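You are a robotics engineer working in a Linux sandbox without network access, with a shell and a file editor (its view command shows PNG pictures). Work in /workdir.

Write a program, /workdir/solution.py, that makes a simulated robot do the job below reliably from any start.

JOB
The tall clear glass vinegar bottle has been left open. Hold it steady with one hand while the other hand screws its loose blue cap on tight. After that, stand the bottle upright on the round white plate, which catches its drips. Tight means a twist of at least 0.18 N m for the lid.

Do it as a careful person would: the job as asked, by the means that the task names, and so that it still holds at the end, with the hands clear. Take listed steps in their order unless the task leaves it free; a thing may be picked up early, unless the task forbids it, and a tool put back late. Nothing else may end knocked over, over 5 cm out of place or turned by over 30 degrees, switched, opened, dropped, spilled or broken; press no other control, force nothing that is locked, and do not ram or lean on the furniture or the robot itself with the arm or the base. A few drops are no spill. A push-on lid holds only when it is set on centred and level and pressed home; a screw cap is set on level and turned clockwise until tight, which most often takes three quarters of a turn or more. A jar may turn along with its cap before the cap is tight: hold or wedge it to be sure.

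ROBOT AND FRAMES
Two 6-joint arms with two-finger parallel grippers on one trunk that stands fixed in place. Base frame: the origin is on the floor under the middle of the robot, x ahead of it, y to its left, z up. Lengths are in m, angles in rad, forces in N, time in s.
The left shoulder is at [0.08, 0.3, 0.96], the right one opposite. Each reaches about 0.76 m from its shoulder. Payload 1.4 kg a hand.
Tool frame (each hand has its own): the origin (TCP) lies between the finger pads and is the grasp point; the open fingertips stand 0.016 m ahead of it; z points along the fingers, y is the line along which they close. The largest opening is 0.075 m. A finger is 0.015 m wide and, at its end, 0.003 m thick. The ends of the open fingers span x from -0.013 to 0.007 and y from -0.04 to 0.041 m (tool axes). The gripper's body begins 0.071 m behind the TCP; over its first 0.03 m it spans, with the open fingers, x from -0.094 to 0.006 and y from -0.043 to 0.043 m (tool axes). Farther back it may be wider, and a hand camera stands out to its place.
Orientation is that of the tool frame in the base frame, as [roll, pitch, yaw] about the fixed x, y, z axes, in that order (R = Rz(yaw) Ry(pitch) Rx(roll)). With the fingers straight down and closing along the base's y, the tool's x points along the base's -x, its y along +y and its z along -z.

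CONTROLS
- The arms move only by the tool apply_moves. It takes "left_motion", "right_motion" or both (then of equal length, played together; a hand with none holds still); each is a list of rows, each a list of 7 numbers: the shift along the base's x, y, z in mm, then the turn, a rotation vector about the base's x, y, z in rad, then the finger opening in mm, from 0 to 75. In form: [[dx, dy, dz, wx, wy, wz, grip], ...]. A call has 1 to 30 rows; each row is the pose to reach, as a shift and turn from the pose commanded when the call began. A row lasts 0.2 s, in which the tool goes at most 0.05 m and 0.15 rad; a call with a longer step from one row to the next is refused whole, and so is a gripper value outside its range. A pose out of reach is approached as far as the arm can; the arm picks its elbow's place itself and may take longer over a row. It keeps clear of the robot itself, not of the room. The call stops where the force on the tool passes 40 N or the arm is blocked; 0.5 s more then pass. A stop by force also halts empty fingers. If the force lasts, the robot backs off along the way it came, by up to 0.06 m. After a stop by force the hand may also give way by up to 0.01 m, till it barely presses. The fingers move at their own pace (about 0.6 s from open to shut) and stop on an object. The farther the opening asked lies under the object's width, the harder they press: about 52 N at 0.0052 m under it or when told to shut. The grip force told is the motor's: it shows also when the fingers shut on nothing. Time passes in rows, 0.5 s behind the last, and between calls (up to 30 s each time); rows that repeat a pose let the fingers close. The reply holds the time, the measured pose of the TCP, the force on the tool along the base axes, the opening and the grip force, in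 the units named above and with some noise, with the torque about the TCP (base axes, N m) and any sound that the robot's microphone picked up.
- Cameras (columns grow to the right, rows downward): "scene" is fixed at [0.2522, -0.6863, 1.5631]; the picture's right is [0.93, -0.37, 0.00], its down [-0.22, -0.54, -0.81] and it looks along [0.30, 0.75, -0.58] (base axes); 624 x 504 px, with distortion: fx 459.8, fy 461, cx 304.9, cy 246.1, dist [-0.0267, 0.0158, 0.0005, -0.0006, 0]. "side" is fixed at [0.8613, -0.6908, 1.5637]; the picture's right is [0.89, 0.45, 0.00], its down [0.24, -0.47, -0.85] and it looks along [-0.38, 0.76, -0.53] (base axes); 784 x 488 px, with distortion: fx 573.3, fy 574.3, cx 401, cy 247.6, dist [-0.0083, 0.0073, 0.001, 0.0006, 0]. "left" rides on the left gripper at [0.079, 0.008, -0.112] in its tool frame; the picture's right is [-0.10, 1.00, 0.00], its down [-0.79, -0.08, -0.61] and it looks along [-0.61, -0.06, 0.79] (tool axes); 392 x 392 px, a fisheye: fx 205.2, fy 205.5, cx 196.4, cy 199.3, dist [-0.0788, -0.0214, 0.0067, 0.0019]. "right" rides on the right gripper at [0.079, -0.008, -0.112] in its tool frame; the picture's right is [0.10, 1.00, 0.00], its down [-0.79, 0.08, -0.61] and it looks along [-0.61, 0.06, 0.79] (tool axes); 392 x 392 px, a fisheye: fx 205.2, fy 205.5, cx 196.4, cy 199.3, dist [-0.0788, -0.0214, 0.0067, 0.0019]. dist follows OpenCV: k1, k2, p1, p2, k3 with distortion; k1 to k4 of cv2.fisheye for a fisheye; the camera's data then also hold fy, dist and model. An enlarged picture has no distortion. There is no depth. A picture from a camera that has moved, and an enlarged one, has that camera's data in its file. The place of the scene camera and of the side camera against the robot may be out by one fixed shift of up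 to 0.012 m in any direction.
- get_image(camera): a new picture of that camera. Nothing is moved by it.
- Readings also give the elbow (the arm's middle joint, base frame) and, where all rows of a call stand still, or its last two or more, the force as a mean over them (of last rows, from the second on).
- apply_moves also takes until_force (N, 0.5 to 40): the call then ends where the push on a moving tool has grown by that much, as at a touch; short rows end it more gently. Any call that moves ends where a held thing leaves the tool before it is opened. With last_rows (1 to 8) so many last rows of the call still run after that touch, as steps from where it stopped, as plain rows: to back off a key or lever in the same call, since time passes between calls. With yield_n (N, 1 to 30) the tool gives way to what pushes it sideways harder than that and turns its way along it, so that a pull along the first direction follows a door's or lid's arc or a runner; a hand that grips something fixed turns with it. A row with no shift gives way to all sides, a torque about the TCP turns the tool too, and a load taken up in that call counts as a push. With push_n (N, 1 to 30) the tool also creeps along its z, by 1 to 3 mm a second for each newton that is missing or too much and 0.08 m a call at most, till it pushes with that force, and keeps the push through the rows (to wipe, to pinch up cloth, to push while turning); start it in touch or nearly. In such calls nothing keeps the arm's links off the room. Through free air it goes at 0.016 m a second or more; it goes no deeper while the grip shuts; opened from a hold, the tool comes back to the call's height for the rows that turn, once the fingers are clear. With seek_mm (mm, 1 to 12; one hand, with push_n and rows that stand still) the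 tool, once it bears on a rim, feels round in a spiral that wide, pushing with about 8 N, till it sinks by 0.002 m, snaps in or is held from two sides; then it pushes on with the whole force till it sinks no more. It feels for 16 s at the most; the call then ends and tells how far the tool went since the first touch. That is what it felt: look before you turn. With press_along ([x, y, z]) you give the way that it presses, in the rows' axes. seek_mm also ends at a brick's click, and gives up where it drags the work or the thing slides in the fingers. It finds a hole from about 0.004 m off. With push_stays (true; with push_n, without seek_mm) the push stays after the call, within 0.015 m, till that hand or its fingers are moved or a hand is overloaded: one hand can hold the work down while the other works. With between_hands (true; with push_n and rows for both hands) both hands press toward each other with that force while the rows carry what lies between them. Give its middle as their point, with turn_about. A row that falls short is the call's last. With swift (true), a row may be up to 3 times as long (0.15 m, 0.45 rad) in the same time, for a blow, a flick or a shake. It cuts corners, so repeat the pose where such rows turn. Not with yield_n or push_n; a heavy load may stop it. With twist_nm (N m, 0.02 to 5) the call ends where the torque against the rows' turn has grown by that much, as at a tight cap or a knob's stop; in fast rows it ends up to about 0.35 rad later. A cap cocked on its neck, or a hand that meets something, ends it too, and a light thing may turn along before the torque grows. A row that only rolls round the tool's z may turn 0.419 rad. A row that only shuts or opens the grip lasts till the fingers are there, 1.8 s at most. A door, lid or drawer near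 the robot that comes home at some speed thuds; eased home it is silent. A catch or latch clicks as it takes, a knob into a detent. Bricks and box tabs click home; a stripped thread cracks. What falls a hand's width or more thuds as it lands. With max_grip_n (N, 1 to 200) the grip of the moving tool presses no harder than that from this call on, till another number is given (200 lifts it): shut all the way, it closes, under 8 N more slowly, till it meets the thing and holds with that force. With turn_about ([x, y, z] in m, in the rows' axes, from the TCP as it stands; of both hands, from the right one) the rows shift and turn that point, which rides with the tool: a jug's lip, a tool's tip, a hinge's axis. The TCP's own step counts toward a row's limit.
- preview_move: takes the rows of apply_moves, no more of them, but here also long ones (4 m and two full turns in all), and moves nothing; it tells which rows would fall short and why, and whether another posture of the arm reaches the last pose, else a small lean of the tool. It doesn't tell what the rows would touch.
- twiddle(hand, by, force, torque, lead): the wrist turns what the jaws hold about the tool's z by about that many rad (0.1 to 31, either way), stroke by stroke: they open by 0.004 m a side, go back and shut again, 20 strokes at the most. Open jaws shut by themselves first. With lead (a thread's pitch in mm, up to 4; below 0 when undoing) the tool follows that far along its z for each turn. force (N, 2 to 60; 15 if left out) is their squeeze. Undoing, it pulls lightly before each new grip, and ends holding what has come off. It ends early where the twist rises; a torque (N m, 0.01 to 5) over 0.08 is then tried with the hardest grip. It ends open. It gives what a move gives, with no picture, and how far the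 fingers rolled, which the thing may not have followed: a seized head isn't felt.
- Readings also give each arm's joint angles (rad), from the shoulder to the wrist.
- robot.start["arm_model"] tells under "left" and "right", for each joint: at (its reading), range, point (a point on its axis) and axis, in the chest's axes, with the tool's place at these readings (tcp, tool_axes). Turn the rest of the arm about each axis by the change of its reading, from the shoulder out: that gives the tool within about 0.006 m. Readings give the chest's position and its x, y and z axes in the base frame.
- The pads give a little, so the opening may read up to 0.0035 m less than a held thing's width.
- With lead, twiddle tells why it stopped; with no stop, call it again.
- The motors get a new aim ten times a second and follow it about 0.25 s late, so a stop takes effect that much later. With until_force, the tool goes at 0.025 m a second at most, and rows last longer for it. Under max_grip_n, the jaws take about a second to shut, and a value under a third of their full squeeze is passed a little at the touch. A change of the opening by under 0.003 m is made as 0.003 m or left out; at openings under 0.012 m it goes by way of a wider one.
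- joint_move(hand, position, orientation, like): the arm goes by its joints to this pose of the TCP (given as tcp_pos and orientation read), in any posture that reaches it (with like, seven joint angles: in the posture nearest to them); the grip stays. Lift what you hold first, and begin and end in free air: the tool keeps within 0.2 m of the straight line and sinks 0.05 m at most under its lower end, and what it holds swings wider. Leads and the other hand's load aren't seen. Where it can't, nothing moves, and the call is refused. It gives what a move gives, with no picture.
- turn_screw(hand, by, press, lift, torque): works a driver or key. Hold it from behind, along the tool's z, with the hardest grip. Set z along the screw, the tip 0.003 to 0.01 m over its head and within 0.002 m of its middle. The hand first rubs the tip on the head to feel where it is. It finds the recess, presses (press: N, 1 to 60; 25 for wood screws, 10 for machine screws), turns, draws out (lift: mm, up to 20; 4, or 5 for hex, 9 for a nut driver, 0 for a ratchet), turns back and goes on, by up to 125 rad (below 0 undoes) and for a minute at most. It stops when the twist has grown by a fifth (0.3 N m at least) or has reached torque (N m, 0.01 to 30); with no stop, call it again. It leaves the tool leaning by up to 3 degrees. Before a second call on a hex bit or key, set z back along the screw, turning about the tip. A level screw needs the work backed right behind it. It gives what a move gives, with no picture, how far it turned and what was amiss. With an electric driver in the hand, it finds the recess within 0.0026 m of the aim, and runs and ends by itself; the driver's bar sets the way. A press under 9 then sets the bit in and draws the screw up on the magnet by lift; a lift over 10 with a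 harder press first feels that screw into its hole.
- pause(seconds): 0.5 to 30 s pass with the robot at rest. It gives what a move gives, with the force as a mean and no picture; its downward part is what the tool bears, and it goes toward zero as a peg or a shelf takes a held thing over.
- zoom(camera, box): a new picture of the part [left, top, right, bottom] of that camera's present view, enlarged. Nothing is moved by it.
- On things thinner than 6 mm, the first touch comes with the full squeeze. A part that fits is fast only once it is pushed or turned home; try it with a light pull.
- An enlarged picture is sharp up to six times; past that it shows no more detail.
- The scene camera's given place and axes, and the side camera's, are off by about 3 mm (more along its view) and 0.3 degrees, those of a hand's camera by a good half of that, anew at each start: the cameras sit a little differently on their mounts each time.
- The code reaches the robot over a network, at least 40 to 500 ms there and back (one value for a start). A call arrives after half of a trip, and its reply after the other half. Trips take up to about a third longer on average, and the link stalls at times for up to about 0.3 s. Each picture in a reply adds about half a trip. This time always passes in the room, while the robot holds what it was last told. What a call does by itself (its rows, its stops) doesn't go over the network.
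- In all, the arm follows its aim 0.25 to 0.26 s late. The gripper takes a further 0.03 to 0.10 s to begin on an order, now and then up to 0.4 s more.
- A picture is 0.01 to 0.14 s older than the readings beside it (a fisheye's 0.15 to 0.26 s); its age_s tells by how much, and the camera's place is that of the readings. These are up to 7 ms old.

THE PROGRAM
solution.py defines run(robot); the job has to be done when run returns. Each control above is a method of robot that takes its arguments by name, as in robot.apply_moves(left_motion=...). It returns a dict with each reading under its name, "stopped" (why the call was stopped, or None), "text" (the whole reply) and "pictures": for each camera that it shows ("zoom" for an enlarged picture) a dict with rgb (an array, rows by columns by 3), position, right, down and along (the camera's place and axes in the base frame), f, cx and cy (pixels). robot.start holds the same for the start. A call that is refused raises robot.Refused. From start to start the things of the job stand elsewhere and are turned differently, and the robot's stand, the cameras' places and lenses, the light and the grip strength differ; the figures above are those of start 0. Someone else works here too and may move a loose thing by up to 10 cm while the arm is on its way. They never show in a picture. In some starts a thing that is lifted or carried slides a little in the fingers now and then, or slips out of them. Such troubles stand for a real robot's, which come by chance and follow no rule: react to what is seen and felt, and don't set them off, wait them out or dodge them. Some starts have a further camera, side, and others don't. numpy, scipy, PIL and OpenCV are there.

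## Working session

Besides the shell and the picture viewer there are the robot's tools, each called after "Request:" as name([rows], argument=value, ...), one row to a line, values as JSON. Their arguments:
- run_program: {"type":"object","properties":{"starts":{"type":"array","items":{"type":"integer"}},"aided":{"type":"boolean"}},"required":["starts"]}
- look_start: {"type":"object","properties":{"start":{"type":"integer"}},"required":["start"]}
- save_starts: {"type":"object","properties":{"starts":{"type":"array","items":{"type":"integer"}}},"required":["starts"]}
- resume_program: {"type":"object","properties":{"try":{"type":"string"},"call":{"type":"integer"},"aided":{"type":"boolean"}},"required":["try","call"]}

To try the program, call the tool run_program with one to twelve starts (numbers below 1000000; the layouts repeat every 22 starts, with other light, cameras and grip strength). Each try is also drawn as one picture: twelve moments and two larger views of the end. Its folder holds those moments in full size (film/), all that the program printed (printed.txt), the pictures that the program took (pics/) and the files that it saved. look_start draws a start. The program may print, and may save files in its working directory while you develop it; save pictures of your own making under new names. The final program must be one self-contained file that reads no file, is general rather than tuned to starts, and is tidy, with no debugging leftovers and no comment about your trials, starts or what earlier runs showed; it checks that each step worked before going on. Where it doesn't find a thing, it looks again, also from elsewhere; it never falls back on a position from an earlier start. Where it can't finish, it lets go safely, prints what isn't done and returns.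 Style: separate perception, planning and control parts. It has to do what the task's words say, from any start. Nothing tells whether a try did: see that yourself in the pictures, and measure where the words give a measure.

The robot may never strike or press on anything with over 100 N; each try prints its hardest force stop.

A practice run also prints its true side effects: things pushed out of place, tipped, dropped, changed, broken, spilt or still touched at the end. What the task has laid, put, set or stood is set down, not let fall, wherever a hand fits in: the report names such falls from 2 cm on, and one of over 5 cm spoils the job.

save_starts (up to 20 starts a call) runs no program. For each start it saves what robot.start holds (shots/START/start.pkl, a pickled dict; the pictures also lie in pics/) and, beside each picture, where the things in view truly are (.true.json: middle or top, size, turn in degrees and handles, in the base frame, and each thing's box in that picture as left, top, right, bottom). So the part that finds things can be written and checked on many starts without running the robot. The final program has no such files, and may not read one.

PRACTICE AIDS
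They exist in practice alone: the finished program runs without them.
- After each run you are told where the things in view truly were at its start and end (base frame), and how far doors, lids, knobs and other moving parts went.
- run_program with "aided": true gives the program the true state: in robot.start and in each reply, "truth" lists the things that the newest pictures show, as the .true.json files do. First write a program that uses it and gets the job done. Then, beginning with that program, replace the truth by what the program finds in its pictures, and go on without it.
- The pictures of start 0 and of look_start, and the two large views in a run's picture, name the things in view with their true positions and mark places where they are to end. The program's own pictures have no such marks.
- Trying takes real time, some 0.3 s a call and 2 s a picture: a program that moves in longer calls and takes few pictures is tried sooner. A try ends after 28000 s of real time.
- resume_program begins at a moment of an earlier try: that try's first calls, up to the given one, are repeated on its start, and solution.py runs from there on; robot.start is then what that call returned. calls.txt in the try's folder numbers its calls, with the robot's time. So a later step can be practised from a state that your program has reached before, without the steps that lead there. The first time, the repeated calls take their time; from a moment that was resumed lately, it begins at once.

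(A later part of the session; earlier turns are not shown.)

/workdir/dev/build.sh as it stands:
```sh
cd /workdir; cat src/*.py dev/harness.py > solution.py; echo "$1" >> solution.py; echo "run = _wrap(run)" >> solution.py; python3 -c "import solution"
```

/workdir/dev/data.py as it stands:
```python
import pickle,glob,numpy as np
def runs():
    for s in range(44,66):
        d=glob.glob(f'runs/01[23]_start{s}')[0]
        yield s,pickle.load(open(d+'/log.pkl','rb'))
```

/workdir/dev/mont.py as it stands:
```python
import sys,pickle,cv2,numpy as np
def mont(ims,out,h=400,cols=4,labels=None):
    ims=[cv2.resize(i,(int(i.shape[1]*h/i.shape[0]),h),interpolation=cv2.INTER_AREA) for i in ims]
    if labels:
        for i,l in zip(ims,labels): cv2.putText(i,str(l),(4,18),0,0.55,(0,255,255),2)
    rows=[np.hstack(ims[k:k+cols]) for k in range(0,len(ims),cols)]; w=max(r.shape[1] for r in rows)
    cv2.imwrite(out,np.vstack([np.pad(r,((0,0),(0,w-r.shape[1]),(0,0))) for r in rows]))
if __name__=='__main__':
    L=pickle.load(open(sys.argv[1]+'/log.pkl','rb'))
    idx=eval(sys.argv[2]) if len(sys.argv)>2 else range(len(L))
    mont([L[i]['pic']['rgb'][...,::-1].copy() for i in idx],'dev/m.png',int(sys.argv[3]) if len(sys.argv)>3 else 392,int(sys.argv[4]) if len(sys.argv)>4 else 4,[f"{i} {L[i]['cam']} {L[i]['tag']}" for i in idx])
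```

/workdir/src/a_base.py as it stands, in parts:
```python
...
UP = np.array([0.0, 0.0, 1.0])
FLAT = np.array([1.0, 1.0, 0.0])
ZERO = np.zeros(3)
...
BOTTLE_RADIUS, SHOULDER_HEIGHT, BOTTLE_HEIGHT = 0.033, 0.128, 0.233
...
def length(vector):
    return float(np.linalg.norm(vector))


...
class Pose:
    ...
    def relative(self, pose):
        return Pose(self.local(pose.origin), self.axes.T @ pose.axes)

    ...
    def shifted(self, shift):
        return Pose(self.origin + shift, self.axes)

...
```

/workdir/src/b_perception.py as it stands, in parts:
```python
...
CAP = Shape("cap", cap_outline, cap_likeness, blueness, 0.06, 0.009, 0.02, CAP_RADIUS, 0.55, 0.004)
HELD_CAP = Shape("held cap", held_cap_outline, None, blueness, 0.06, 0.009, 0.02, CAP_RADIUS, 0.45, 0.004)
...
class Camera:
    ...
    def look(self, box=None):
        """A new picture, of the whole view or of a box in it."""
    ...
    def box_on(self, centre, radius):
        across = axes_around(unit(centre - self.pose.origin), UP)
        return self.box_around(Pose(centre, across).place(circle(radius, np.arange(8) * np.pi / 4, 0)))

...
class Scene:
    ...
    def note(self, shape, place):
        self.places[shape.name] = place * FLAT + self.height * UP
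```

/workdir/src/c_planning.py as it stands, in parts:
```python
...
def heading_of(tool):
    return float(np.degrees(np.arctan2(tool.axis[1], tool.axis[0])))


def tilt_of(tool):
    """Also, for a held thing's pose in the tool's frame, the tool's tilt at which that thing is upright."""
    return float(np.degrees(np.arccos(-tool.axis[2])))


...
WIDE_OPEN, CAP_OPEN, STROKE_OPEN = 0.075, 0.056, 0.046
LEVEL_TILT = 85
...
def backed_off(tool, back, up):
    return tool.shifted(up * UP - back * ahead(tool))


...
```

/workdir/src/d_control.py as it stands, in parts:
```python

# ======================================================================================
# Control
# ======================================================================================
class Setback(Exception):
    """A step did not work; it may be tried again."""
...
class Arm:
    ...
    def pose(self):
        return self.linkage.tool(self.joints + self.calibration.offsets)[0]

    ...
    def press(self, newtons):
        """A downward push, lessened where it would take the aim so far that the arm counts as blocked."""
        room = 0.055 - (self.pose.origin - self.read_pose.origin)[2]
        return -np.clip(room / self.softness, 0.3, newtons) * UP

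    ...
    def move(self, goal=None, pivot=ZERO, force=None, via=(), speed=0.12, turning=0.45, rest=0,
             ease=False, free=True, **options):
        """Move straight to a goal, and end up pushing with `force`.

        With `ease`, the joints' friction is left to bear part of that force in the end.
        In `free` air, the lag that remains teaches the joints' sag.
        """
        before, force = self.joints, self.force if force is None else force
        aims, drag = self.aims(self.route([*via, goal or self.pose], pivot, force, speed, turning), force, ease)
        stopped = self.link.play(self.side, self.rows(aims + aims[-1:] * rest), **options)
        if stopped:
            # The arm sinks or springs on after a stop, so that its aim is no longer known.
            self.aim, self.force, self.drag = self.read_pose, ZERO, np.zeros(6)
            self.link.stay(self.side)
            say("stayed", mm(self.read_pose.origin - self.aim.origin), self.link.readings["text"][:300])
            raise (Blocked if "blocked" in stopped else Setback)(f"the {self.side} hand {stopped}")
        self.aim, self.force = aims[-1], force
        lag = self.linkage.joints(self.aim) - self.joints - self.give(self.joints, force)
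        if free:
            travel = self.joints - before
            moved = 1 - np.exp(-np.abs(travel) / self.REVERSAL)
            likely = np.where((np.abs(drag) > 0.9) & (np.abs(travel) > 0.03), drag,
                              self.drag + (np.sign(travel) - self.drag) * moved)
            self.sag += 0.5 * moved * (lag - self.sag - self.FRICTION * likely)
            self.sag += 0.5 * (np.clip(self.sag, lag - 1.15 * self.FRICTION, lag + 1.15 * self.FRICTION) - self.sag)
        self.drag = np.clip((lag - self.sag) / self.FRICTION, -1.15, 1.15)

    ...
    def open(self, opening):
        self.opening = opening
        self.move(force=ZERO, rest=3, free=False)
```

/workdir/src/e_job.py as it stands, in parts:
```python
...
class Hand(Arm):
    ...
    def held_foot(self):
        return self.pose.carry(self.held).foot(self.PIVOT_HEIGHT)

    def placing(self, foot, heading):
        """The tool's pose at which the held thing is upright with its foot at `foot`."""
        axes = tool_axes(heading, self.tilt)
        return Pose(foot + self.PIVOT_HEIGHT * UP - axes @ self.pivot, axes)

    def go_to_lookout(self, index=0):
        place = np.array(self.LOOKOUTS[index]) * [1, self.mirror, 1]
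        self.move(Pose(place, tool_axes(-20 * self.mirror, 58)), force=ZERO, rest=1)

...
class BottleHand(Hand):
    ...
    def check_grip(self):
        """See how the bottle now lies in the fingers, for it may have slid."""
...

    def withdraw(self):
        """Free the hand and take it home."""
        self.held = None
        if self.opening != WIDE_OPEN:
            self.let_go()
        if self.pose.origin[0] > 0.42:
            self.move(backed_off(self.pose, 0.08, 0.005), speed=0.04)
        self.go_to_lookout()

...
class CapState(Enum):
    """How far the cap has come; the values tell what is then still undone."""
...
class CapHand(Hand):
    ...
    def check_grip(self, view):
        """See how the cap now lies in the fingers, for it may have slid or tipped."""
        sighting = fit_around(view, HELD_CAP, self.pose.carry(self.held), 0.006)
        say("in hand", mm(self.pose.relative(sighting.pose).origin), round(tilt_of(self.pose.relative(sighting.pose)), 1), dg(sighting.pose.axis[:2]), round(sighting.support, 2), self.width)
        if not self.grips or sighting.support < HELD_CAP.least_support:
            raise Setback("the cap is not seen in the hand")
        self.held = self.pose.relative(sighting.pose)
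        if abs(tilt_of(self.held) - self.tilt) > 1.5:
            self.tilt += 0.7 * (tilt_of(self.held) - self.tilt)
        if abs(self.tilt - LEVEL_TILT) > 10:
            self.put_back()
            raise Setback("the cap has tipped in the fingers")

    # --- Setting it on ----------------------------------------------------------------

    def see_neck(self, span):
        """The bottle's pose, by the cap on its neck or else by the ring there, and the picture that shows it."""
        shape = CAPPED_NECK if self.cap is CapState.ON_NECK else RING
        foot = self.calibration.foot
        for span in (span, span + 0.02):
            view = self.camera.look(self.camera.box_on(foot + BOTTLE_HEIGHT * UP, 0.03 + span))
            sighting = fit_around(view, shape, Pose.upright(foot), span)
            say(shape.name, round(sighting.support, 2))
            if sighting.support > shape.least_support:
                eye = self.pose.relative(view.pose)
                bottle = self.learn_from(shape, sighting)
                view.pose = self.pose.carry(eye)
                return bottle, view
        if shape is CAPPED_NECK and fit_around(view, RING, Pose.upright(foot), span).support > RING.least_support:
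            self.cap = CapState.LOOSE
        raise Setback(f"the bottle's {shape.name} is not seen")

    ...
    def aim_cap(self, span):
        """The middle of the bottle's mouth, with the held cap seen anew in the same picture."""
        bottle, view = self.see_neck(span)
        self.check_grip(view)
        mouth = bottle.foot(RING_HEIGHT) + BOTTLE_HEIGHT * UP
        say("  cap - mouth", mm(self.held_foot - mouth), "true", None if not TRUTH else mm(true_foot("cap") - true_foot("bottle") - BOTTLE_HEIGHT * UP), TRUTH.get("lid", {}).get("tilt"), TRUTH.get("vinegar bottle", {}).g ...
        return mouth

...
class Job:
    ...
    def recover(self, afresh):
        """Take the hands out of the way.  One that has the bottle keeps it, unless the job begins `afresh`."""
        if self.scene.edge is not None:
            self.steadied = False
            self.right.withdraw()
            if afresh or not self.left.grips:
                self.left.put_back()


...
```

```bash
cd /workdir; python3 dev/show.py 400 4 027_start88:64f,66f,68f,85f,87f,114f,140f 027_start77:110f && echo ok; grep " right " runs/027_start88/moves.txt | cut -c1-200 | sed -n 18,40p
```

```text
ok
62 82.8 right 8 [-0.006  0.04  -0.01   0.     0.     0.     0.   ] -> [0.5772, -0.2771, 0.9226] [0.024, 0.478, 0.0, 2.314, -1.147, 1.511, 0.01] [-0.6, 1.2, 2.5] 0.0303 19.1
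63 85.1 right 7 [  2.893   0.072 106.544   0.001  -0.034  -0.      0.   ] -> [0.5808, -0.278, 1.0179] [0.024, 0.211, 0.0, 2.192, -0.768, 1.518, 0.01] [0.3, 0.0, -2.3] 0.0303 19.2
65 89.3 right 14 [-12.016 239.726 155.92   -0.016   0.035   0.691   0.   ] -> [0.5645, -0.042, 1.1816] [0.36, 0.267, 0.0, 1.426, -0.038, 1.169, -0.019] [-4.7, -1.8, -2.2] 0.0303 18.7
67 92.6 right 8 [51.919 43.464 -2.31   0.001 -0.004  0.41   0.   ] -> [0.6146, 0.0068, 1.1844] [0.309, 0.86, 0.0, 0.466, 0.363, 0.709, -0.084] [-6.4, -1.9, -3.0] 0.0303 19.5
69 95.8 right 9 [-31.629 -64.665  43.304   0.006  -0.025  -0.001   0.   ] -> [0.5907, -0.0564, 1.2141] [0.197, 0.641, 0.0, 0.717, 0.356, 0.597, -0.11] [12.7, 3.6, 6.3] 0.0299 17.3
70 99.9 right 16 [-210.635 -249.64  -116.779   -0.318    0.382   -0.815    0.   ] -> [0.3796, -0.3086, 1.109] [-0.246, -0.412, 0.0, 1.923, 0.695, 1.058, -0.318] [1.4, 0.0, 2.0] 0.0296 15.9
84 112.6 right 16 [190.022 273.016  77.257   0.261  -0.396   0.423   0.   ] -> [0.5645, -0.0363, 1.1803] [0.365, 0.284, 0.0, 1.398, -0.014, 1.155, -0.009] [-5.0, -1.8, -1.6] 0.0296 20.0
86 115.4 right 6 [46.444 28.801 -4.932 -0.007 -0.002  0.414  0.   ] -> [0.6101, -0.0053, 1.1851] [0.283, 0.824, 0.0, 0.529, 0.346, 0.653, -0.082] [4.4, 1.2, 3.5] 0.0296 20.8
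88 118.6 right 9 [-31.289 -66.098  41.463   0.005  -0.024   0.004   0.   ] -> [0.5845, -0.0715, 1.2121] [0.164, 0.602, 0.0, 0.787, 0.335, 0.539, -0.108] [8.6, 1.3, 5.3] 0.0296 20.4
89 122.5 right 15 [-203.006 -236.769 -114.764   -0.332    0.354   -0.844    0.   ] -> [0.3827, -0.3092, 1.1059] [-0.243, -0.415, 0.0, 1.946, 0.661, 1.066, -0.314] [2.3, -0.7, 1.2] 0.0292 19.1
111 159.8 right 16 [188.895 273.324  80.868   0.262  -0.394   0.427   0.   ] -> [0.5665, -0.0418, 1.1846] [0.351, 0.284, 0.0, 1.388, -0.01, 1.143, -0.009] [-4.0, -1.1, -0.1] 0.0292 18.8
113 162.8 right 7 [45.497 34.188 -7.805 -0.014 -0.002  0.409  0.   ] -> [0.6112, -0.0004, 1.1825] [0.293, 0.808, 0.0, 0.567, 0.318, 0.679, -0.084] [-0.8, 0.0, -0.4] 0.0292 18.7
115 166.1 right 9 [-31.421 -64.794  40.53    0.004  -0.026  -0.001   0.   ] -> [0.5837, -0.0634, 1.2101] [0.183, 0.593, 0.0, 0.81, 0.321, 0.567, -0.112] [10.8, 2.9, 6.6] 0.0292 19.2
116 170.1 right 16 [-202.272 -243.655 -112.642   -0.322    0.36    -0.837    0.   ] -> [0.3831, -0.3081, 1.1073] [-0.239, -0.417, 0.0, 1.944, 0.658, 1.065, -0.309] [1.7, -0.3, 2.2] 0.0292 18.4
137 206.7 right 16 [189.038 272.807  79.921   0.258  -0.394   0.428   0.   ] -> [0.5643, -0.0414, 1.1837] [0.353, 0.274, 0.0, 1.408, -0.028, 1.145, -0.014] [-5.0, -1.9, -1.7] 0.0287 17.0
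139 209.8 right 7 [45.265 32.65  -7.453 -0.013  0.002  0.408  0.   ] -> [0.6112, -0.0044, 1.1824] [0.286, 0.794, 0.0, 0.592, 0.311, 0.675, -0.084] [-6.0, -2.2, -3.0] 0.0287 17.1
141 213.0 right 9 [-30.962 -66.099  40.727   0.003  -0.024  -0.002   0.   ] -> [0.5868, -0.0691, 1.2114] [0.169, 0.599, 0.0, 0.801, 0.316, 0.559, -0.106] [8.7, 2.0, 4.7] 0.0287 16.3
142 217.0 right 16 [-203.813 -239.569 -113.118   -0.325    0.357   -0.833    0.   ] -> [0.3824, -0.3122, 1.1067] [-0.251, -0.417, 0.0, 1.944, 0.661, 1.063, -0.328] [2.2, -0.6, 1.5] 0.0287 16.9
164 254.7 right 16 [188.226 275.537  81.719   0.27   -0.395   0.427   0.   ] -> [0.5668, -0.036, 1.1875] [0.363, 0.291, 0.0, 1.375, -0.014, 1.157, -0.009] [-4.9, -2.3, -2.3] 0.0286 20.5
166 257.4 right 6 [44.762 30.997 -8.777 -0.016  0.001  0.414  0.   ] -> [0.6085, -0.0034, 1.183] [0.29, 0.78, 0.0, 0.62, 0.293, 0.672, -0.08] [-6.6, -2.0, -3.1] 0.0286 20.4
168 260.6 right 9 [-31.801 -65.694  40.974   0.003  -0.025  -0.      0.   ] -> [0.5824, -0.0675, 1.2119] [0.173, 0.581, 0.0, 0.829, 0.304, 0.557, -0.101] [10.6, 2.1, 5.2] 0.0286 20.7
169 264.5 right 15 [-198.578 -241.446 -111.645   -0.326    0.353   -0.84     0.   ] -> [0.3839, -0.3101, 1.1112] [-0.243, -0.417, 0.0, 1.934, 0.66, 1.07, -0.316] [1.8, 0.1, 2.1] 0.0286 20.4
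191 302.1 right 15 [188.464 273.435  76.769   0.263  -0.388   0.428   0.   ] -> [0.568, -0.0462, 1.1812] [0.34, 0.278, 0.0, 1.415, -0.042, 1.136, -0.014] [-5.7, -1.6, -2.3] 0.0286 20.3
```

View /workdir/dev/m.png

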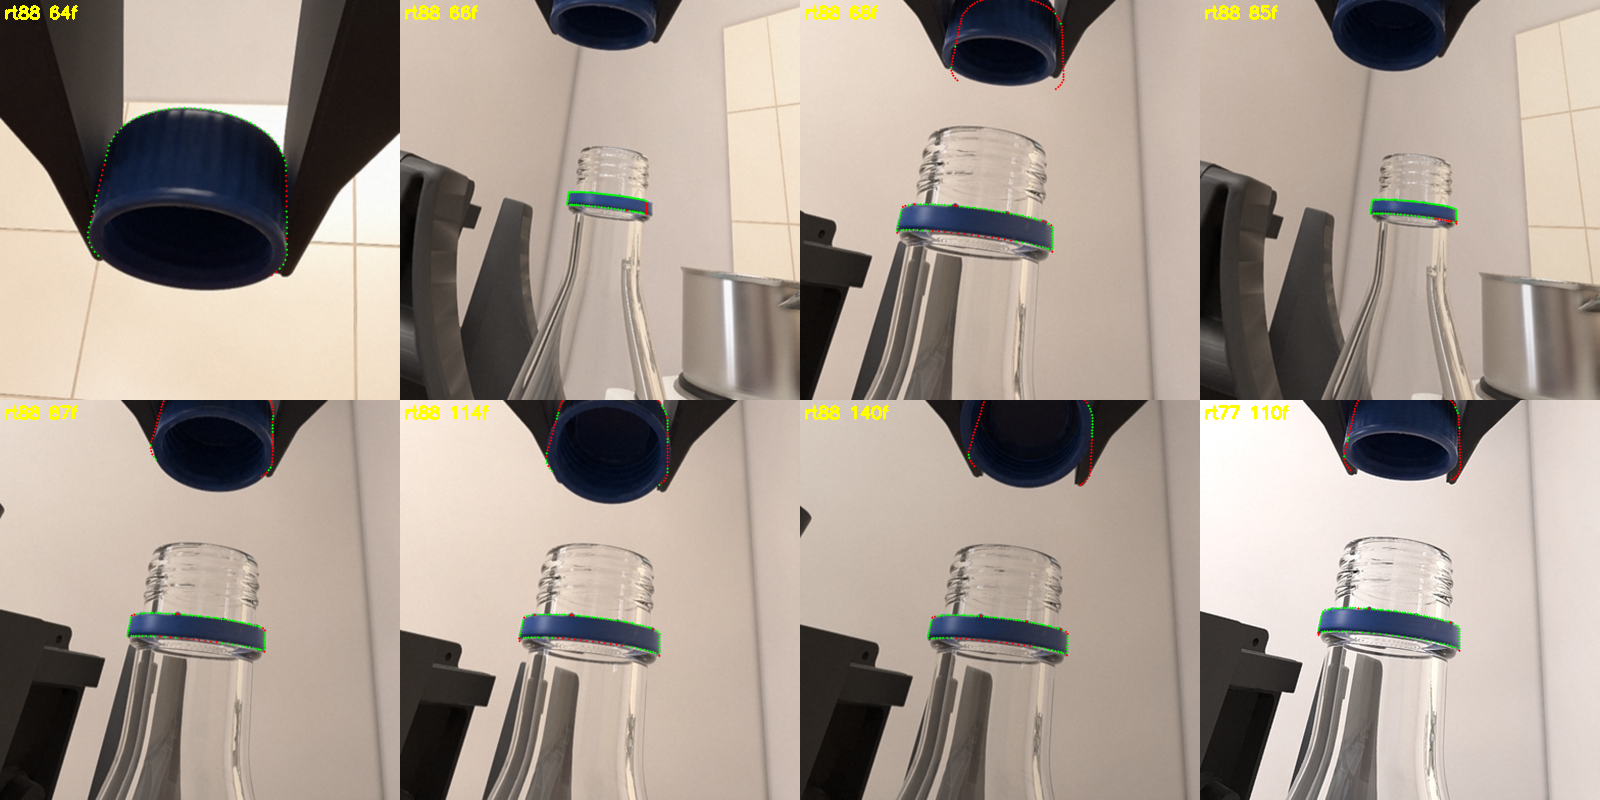

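```bash
cd /workdir; grep -E "in hand \[" runs/027_start88/log.txt | grep -v bottle | cut -c1-120; ls runs/027_start88/film; grep " right " runs/027_start88/moves.txt | cut -c1-200 | tail -8; python3 - <<'EOF'
import sys; sys.path.insert(0,'dev')
from load import *
L=pickle.load(open('runs/027_start88/log.pkl','rb'))
for l in L:
    if l['cam']=='right' and 'lid' in l['truth'] and l['n']>60: print(l['n'], l['truth']['lid'].get('tilt'), l['truth']['lid']['centre'], end=' | ')
EOF
```

```text
[64 85s] in hand [13.4  1.  -3.8] 85.5 [-0.5  0.3] 0.8 0.0303
[68 93s] in hand [13.2  0.8 -2.5] 85.3 [-0.6  0.4] 0.43 0.0303
[87 115s] in hand [ 18.3   0.4 -10.8] 86.8 [2.1 1.1] 0.42 0.0296
[114 163s] in hand [ 16.2   1.1 -12.4] 87.0 [1.2 1.8] 0.35 0.0292
[140 210s] in hand [ 15.1  -0.1 -10.2] 85.3 [ 3.  -0.8] 0.19 0.0287
[167 257s] in hand [ 15.7   0.  -21.6] 85.6 [1.6 0.1] 0.14 0.0286
[194 305s] in hand [ 15.7  -0.  -20.8] 85.6 [0.8 0.1] 0.16 0.0286
[220 351s] in hand [ 16.3  -0.2 -21.5] 85.6 [0.9 0.3] 0.15 0.0286
[248 400s] in hand [ 15.6  -0.1 -20.9] 85.6 [1.2 0.2] 0.15 0.0286
[274 446s] in hand [ 15.4   0.  -23.1] 85.8 [0.3 0.9] 0.18 0.0286
[300 492s] in hand [ 15.2   0.3 -21.6] 85.6 [0.8 0.4] 0.16 0.0286
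[327 540s] in hand [ 15.9   0.1 -21.9] 85.6 [1.  0.6] 0.18 0.0286
[354 587s] in hand [ 15.9  -0.1 -21.3] 85.6 [1.2 0.3] 0.15 0.0286
[381 635s] in hand [ 15.3   0.1 -16.9] 85.3 [ 2.9 -0.9] 0.21 0.0286
[407 681s] in hand [ 14.8  -0.2 -16.9] 85.4 [ 1.7 -0.6] 0.15 0.0286
[433 727s] in hand [ 15.    0.2 -16.4] 85.3 [ 4.  -0.8] 0.2 0.0286
[460 775s] in hand [ 15.8  -0.1 -20.7] 85.6 [1.1 0.2] 0.15 0.0286
[487 822s] in hand [ 15.7   0.  -21.2] 85.6 [1.  0.3] 0.14 0.0286
[514 870s] in hand [ 15.5  -0.4 -19.2] 85.3 [ 1.8 -0.4] 0.15 0.0286
[541 917s] in hand [ 15.9  -0.1 -21. ] 85.6 [1.5 0.1] 0.14 0.0286
[568 964s] in hand [ 15.6  -0.2 -20.5] 85.6 [0.9 0.6] 0.16 0.0286
00_0s.png
01_20s.png
02_57s.png
03_102s.png
04_163s.png
05_228s.png
06_355s.png
07_468s.png
08_584s.png
09_725s.png
10_847s.png
11_996s.png
567 964.2 right 6 [39.895 35.364 -9.039 -0.016  0.003  0.414  0.   ] -> [0.6081, -0.0062, 1.1815] [0.278, 0.81, 0.0, 0.571, 0.323, 0.625, -0.096] [-6.6, -2.1, -5.7] 0.0286 20.8
569 967.5 right 9 [-29.11  -66.277  40.497   0.002  -0.025  -0.      0.   ] -> [0.5824, -0.0715, 1.2102] [0.159, 0.607, 0.0, 0.787, 0.335, 0.508, -0.122] [7.2, 2.2, 5.2] 0.0286 20.9
570 971.5 right 15 [-198.826 -239.169 -108.922   -0.326    0.348   -0.875    0.   ] -> [0.3838, -0.3095, 1.1086] [-0.241, -0.417, 0.0, 1.941, 0.656, 1.07, -0.311] [-0.8, 0.5, -0.7] 0.0286 20.4
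571 974.3 right 10 [203.267  31.398 -90.702   0.118  -0.466  -0.248   0.   ] -> [0.5822, -0.2818, 1.0147] [0.005, 0.223, 0.0, 2.192, -0.782, 1.48, 0.017] [-5.1, -0.7, 3.2] 0.0286 20.9
572 977.5 right 11 [  -4.408    0.523 -107.879    0.002    0.057    0.001    0.   ] -> [0.5859, -0.2813, 0.9322] [0.005, 0.487, 0.0, 2.283, -1.155, 1.48, 0.021] [1.5, -0.5, 2.7] 0.0286 20.1
573 979.4 right 5 [ 3.305 -0.339 11.839  0.    -0.038 -0.    56.   ] -> [0.5849, -0.281, 0.9245] [0.005, 0.497, 0.0, 2.281, -1.143, 1.48, 0.023] [0.1, 0.3, 1.7] 0.0564 0.1
574 982.1 right 9 [-69.438  -6.862  39.736  -0.002  -0.024   0.002  56.   ] -> [0.5162, -0.2883, 0.9563] [-0.016, 0.195, 0.0, 2.557, -1.119, 1.463, 0.023] [3.4, 0.5, -0.7] 0.0564 0.3
575 985.0 right 10 [-127.357  -24.421  146.09    -0.113    0.473    0.255   56.   ] -> [0.3866, -0.3104, 1.1044] [-0.244, -0.401, 0.0, 1.943, 0.651, 1.063, -0.309] [-2.9, 1.5, -3.5] 0.0564 0.0
64 1 [0.576, -0.279, 1.013] | 66 0 [0.561, -0.047, 1.176] | 68 0 [0.612, 0.003, 1.179] | 85 15 [0.556, -0.046, 1.171] | 87 14 [0.605, -0.016, 1.176] | 112 28 [0.556, -0.053, 1.177] | 114 28 [0.605, -0.014, 1.175] | 138 43 [0.55, -0.057, 1.177] | 140 43 [0.603, -0.022, 1.176] | 165 52 [0.55, -0.054, 1.181] | 167 52 [0.599, -0.024, 1.177] | 192 52 [0.551, -0.064, 1.175] | 194 52 [0.6, -0.023, 1.176] | 218 52 [0.552, -0.058, 1.178] | 220 52 [0.599, -0.024, 1.177] | 246 52 [0.553, -0.056, 1.179] | 248 52 [0.599, -0.024, 1.176] | 272 52 [0.552, -0.062, 1.179] | 274 52 [0.599, -0.022, 1.177] | 298 52 [0.549, -0.062, 1.179] | 300 52 [0.6, -0.025, 1.177] | 325 52 [0.552, -0.061, 1.176] | 327 52 [0.6, -0.025, 1.175] | 352 52 [0.552, -0.061, 1.179] | 354 52 [0.601, -0.026, 1.177] | 379 52 [0.55, -0.063, 1.176] | 381 52 [0.609, -0.017, 1.171] | 405 52 [0.547, -0.059, 1.179] | 407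 52 [0.599, -0.03, 1.176] | 431 52 [0.554, -0.061, 1.179] | 433 52 [0.599, -0.027, 1.174] | 458 52 [0.551, -0.059, 1.18] | 460 52 [0.598, -0.028, 1.175] | 485 52 [0.552, -0.058, 1.181] | 487 52 [0.6, -0.025, 1.177] | 512 52 [0.555, -0.064, 1.173] | 514 52 [0.599, -0.031, 1.175] | 539 52 [0.553, -0.062, 1.177] | 541 52 [0.595, -0.027, 1.177] | 566 52 [0.553, -0.065, 1.177] | 568 52 [0.599, -0.027, 1.176] | 
```

View /workdir/runs/027_start88/film.png

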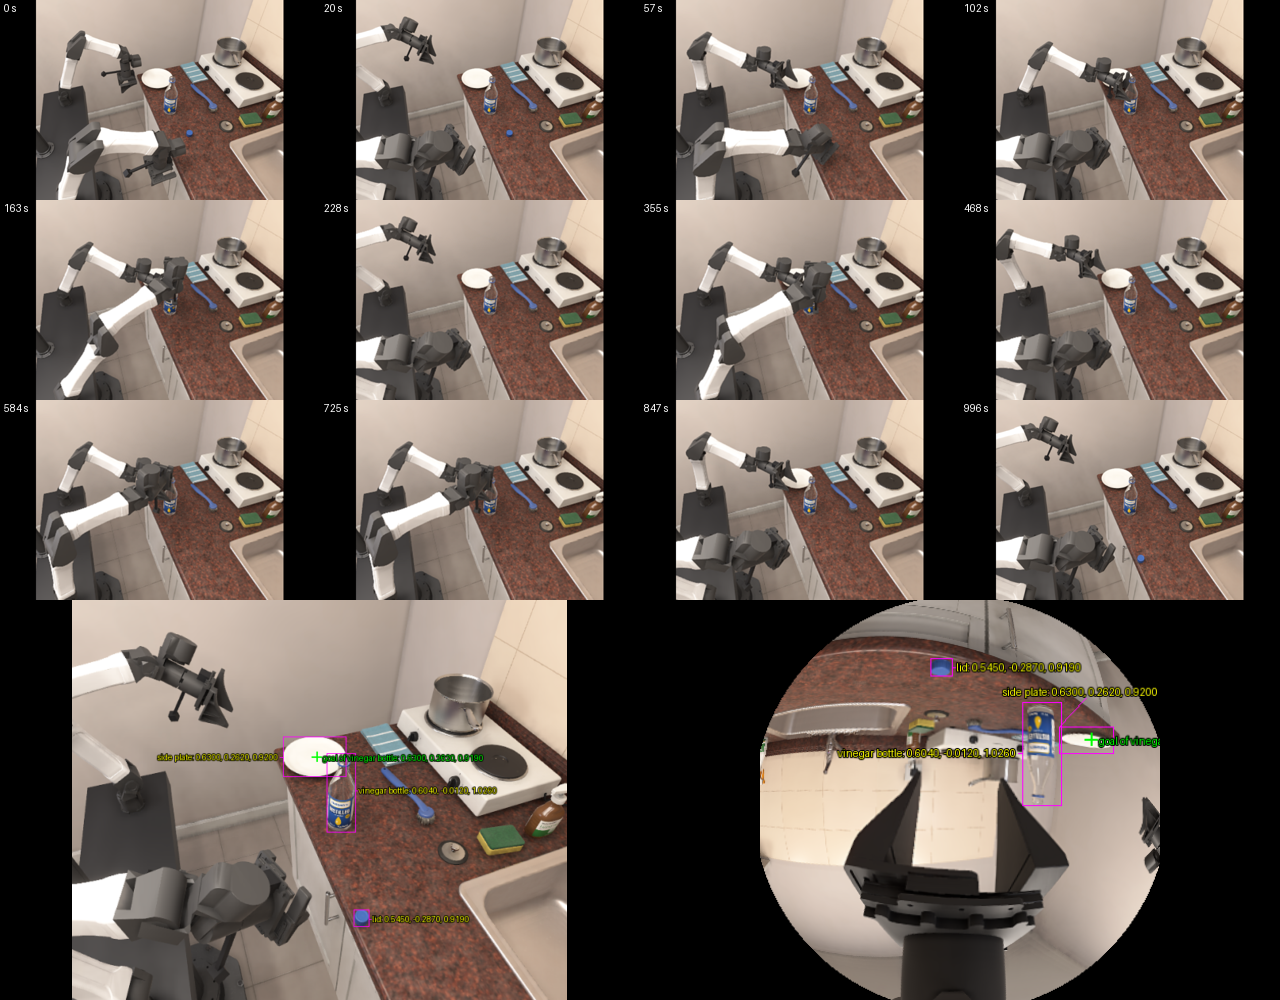

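```bash
cd /workdir; python3 - <<'EOF'
def sub(path, old, new):
    s=open(path).read(); assert s.count(old)==1, (path, s.count(old), old); open(path,'w').write(s.replace(old,new))
E='src/e_job.py'
sub(E,'''        if not self.grips or sighting.support < HELD_CAP.least_support:
            raise Setback("the cap is not seen in the hand")
        self.held = self.pose.relative(sighting.pose)
        if abs(tilt_of(self.held) - self.tilt) > 1.5:
            self.tilt += 0.7 * (tilt_of(self.held) - self.tilt)
        if abs(self.tilt - LEVEL_TILT) > 10:
            self.put_back()
            raise Setback("the cap has tipped in the fingers")
''','''        held = self.pose.relative(sighting.pose)
        if not self.grips or sighting.support < HELD_CAP.least_support or abs(tilt_of(held) - LEVEL_TILT) > 12:
            self.put_back()
            raise Setback("the cap is not seen lying level in the fingers")
        self.held = held
        if abs(tilt_of(held) - self.tilt) > 1.5:
            self.tilt += 0.7 * (tilt_of(held) - self.tilt)
''')
sub(E,'''    def see_neck(self, span):
        """The bottle's pose, by the cap on its neck or else by the ring there, and the picture that shows it."""
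''','''    def see_neck(self, span, headroom=0.0):
        """The bottle's pose, by the cap on its neck or else by the ring there, and the picture that shows it."""
''')
sub(E,'''            view = self.camera.look(self.camera.box_on(foot + BOTTLE_HEIGHT * UP, 0.03 + span))
''','''            box = self.camera.box_on(foot + (BOTTLE_HEIGHT + headroom / 2) * UP, 0.03 + span + headroom / 2)
            view = self.camera.look(box)
''')
sub(E,'''        bottle, view = self.see_neck(span)
        self.check_grip(view)
''','''        bottle, view = self.see_neck(span, max(self.held_foot[2] - self.calibration.foot[2] - BOTTLE_HEIGHT, 0.0))
        self.check_grip(view)
''')
s=open(E).read()
a=s.index('    def withdraw(self):\n        """Take the hand home, with the cap'); b=s.index("# ======================================================================================\n# The job")
s=s[:a]+'''    def back_away(self):
        """Get clear of the things, with the cap if the hand is carrying that."""
        if self.cap is CapState.IN_HAND and not self.grips:
            self.cap = CapState.LOOSE
        if self.cap is not CapState.IN_HAND:
            self.held = None
            self.open(CAP_OPEN)
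        if self.pose.origin[0] > 0.42:
            beside_cap = self.cap in (CapState.ON_NECK, CapState.TIGHT)
            self.move(backed_off(self.pose, 0.07, 0.03), via=[] if beside_cap else [self.pose.shifted(0.025 * UP)],
                      force=ZERO, speed=0.06)

    def withdraw(self):
        self.back_away()
        self.go_to_lookout()

    def put_back(self):
        """Lay a carried cap where it was taken from, and go home."""
        if self.cap is CapState.IN_HAND and self.grips:
            above = self.taken_from.shifted(0.09 * UP)
            if length(self.pose.origin - above.origin) > 0.05:
                self.back_away()
            self.move(above, force=ZERO)
            foot = self.taken_from.origin * FLAT + self.calibration.foot[2] * UP
            self.move(self.placing(foot, heading_of(self.taken_from)), force=self.press(1.0), speed=0.04, free=False)
            self.scene.note(CAP, foot - self.bias)
            self.cap = CapState.LOOSE
        self.withdraw()


'''+s[b:]
open(E,'w').write(s)
sub(E,'''        """Take the hands out of the way.  One that has the bottle keeps it, unless the job begins `afresh`."""
        if self.scene.edge is not None:
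            self.steadied = False
            self.right.withdraw()
            if afresh''','''        """Put things down and take the hands home.  The bottle stays in a sound grip, unless all begins `afresh`."""
        if self.scene.edge is not None:
            self.steadied = False
            self.right.put_back()
            if afresh''')
sub(E,'''            self.put_back()
            raise Setback("the cap is not seen lying''','''            raise Setback("the cap is not seen lying''')
sub('src/d_control.py',''', self.link.readings["text"][:300])''',')')
EOF
sed -n '/def take_cap_off/,/# --- Leaving/p' src/e_job.py; sh dev/build.sh
```

```text
    def take_cap_off(self, strokes):
        last = self.heading - STROKE + 10
        for _ in range(strokes + 1):
            self.reach_round_cap(last)
            self.grip_cap_on_neck()
            self.move(self.placing(self.held_foot, self.heading), self.pivot, turning=0.3, free=False)
        foot = self.held_foot
        self.move(self.placing(foot + 0.025 * UP, self.heading), self.pivot, speed=0.02, free=False, rest=1)
        if self.held_foot[2] > foot[2] + 0.012 and self.grips:
            self.cap = CapState.IN_HAND

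    # --- Leaving ----------------------------------------------------------------------
```

Request:
run_program(starts=[88,77,72,94,95,96], aided=true)

```text
start 88: the program ran to its end; ended at 256 s after 171 calls; force stops 0; side effects: none; picture: runs/028_start88/film.png
truly, at the start (base frame, m): vinegar bottle middle [0.607, -0.009, 1.026], turned -33.0 degrees; side plate middle [0.63, 0.262, 0.92], turned 33.0 degrees; lid middle [0.64, -0.18, 0.919], turned -90.0 degrees
truly, at the end (base frame, m): vinegar bottle middle [0.628, 0.259, 1.033], turned -24.0 degrees; side plate middle [0.63, 0.262, 0.92], turned 33.0 degrees; lid middle [0.628, 0.259, 1.144], turned 70.0 degrees
truly, parts that move: right hot plate heat dial turns from 210 (shut) to 0 (open) degrees: 210 at the start, 210 to 210 on the way, 210 at the end; left hot plate heat dial turns from 210 (shut) to 0 (open) degrees: 210 at the start, 210 to 210 on the way, 210 at the end
Done: the cap is tight and the bottle stands on the plate.

start 77: the program ran to its end; ended at 416 s after 294 calls; force stops 0; side effects: none; picture: runs/028_start77/film.png
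truly, at the start (base frame, m): vinegar bottle middle [0.655, -0.024, 1.026], turned -34.0 degrees; side plate middle [0.618, 0.216, 0.92], turned 166.0 degrees; lid middle [0.64, -0.18, 0.919], turned -90.0 degrees
truly, at the end (base frame, m): vinegar bottle middle [0.619, 0.215, 1.033], turned -30.0 degrees; side plate middle [0.618, 0.216, 0.92], turned 166.0 degrees; lid middle [0.619, 0.215, 1.144], turned 60.0 degrees
truly, parts that move: right hot plate heat dial turns from 210 (shut) to 0 (open) degrees: 210 at the start, 210 to 210 on the way, 210 at the end; left hot plate heat dial turns from 210 (shut) to 0 (open) degrees: 210 at the start, 210 to 210 on the way, 210 at the end
Setback: the left hand stopped in row 7 (left hand): the held thing left the tool; the commanded pose is now the measured one.
Setback: the left hand stopped in row 7 (left hand): the held thing left the tool; the commanded pose is now the measured one.
Setback: the left hand stopped in row 8 (left hand): the held thing left the tool; the commanded pose is now the measured one.
Setback: the left hand stopped in row 5 (left hand): the held thing left the tool; the commanded pose is now the measured one.
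Done: the cap is tight and the bottle stands on the plate.

start 72: the program ran to its end; ended at 267 s after 231 calls; force stops 0; side effects: none; picture: runs/028_start72/film.png
truly, at the start (base frame, m): vinegar bottle middle [0.65, -0.084, 1.026], turned 48.0 degrees; side plate middle [0.689, 0.128, 0.92], turned -177.0 degrees; lid middle [0.69, -0.18, 0.919], turned -90.0 degrees
truly, at the end (base frame, m): vinegar bottle middle [0.687, 0.128, 1.033], turned 44.0 degrees; side plate middle [0.689, 0.128, 0.92], turned -177.0 degrees; lid middle [0.687, 0.128, 1.144], turned 62.0 degrees
truly, parts that move: right hot plate heat dial turns from 210 (shut) to 0 (open) degrees: 210 at the start, 210 to 210 on the way, 210 at the end; left hot plate heat dial turns from 210 (shut) to 0 (open) degrees: 210 at the start, 210 to 210 on the way, 210 at the end
Setback: the cap is not seen lying level in the fingers.
Done: the cap is tight and the bottle stands on the plate.

start 94: the program ran to its end; ended at 258 s after 188 calls; force stops 0; side effects: none; picture: runs/028_start94/film.png
truly, at the start (base frame, m): vinegar bottle middle [0.65, -0.084, 1.026], turned 48.0 degrees; side plate middle [0.689, 0.128, 0.92], turned -177.0 degrees; lid middle [0.69, -0.18, 0.919], turned -90.0 degrees
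truly, at the end (base frame, m): vinegar bottle middle [0.687, 0.13, 1.033], turned 54.0 degrees; side plate middle [0.689, 0.128, 0.92], turned -177.0 degrees; lid middle [0.687, 0.13, 1.144], turned 66.0 degrees
truly, parts that move: right hot plate heat dial turns from 210 (shut) to 0 (open) degrees: 210 at the start, 210 to 210 on the way, 210 at the end; left hot plate heat dial turns from 210 (shut) to 0 (open) degrees: 210 at the start, 210 to 210 on the way, 210 at the end
Done: the cap is tight and the bottle stands on the plate.

start 95: the program ran to its end; ended at 297 s after 195 calls; force stops 0; side effects: none; picture: runs/028_start95/film.png
truly, at the start (base frame, m): vinegar bottle middle [0.635, -0.072, 1.026], turned -110.0 degrees; side plate middle [0.678, 0.232, 0.92], turned 5.0 degrees; lid middle [0.64, -0.23, 0.919], turned -90.0 degrees; sink plug middle [0.84, -0.25, 0.924], turned -90.0 degrees
truly, at the end (base frame, m): vinegar bottle middle [0.679, 0.227, 1.033], turned -107.0 degrees; side plate middle [0.678, 0.232, 0.92], turned 5.0 degrees; lid middle [0.679, 0.227, 1.144], turned 55.0 degrees
truly, parts that move: right hot plate heat dial turns from 210 (shut) to 0 (open) degrees: 210 at the start, 210 to 210 on the way, 210 at the end; left hot plate heat dial turns from 210 (shut) to 0 (open) degrees: 210 at the start, 210 to 210 on the way, 210 at the end
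Setback: the left hand stopped in row 8 (left hand): the held thing left the tool; the commanded pose is now the measured one.
Done: the cap is tight and the bottle stands on the plate.

start 96: the program ran to its end; ended at 298 s after 181 calls; force stops 0; side effects: none; picture: runs/028_start96/film.png
truly, at the start (base frame, m): vinegar bottle middle [0.621, -0.055, 1.026], turned 164.0 degrees; side plate middle [0.619, 0.154, 0.92], turned -23.0 degrees; lid middle [0.64, -0.13, 0.919], turned -90.0 degrees
truly, at the end (base frame, m): vinegar bottle middle [0.62, 0.154, 1.033], turned 164.0 degrees; side plate middle [0.619, 0.154, 0.92], turned -23.0 degrees; lid middle [0.62, 0.154, 1.144], turned 65.0 degrees
truly, parts that move: right hot plate heat dial turns from 210 (shut) to 0 (open) degrees: 210 at the start, 210 to 210 on the way, 210 at the end; left hot plate heat dial turns from 210 (shut) to 0 (open) degrees: 210 at the start, 210 to 210 on the way, 210 at the end
Done: the cap is tight and the bottle stands on the plate.
```

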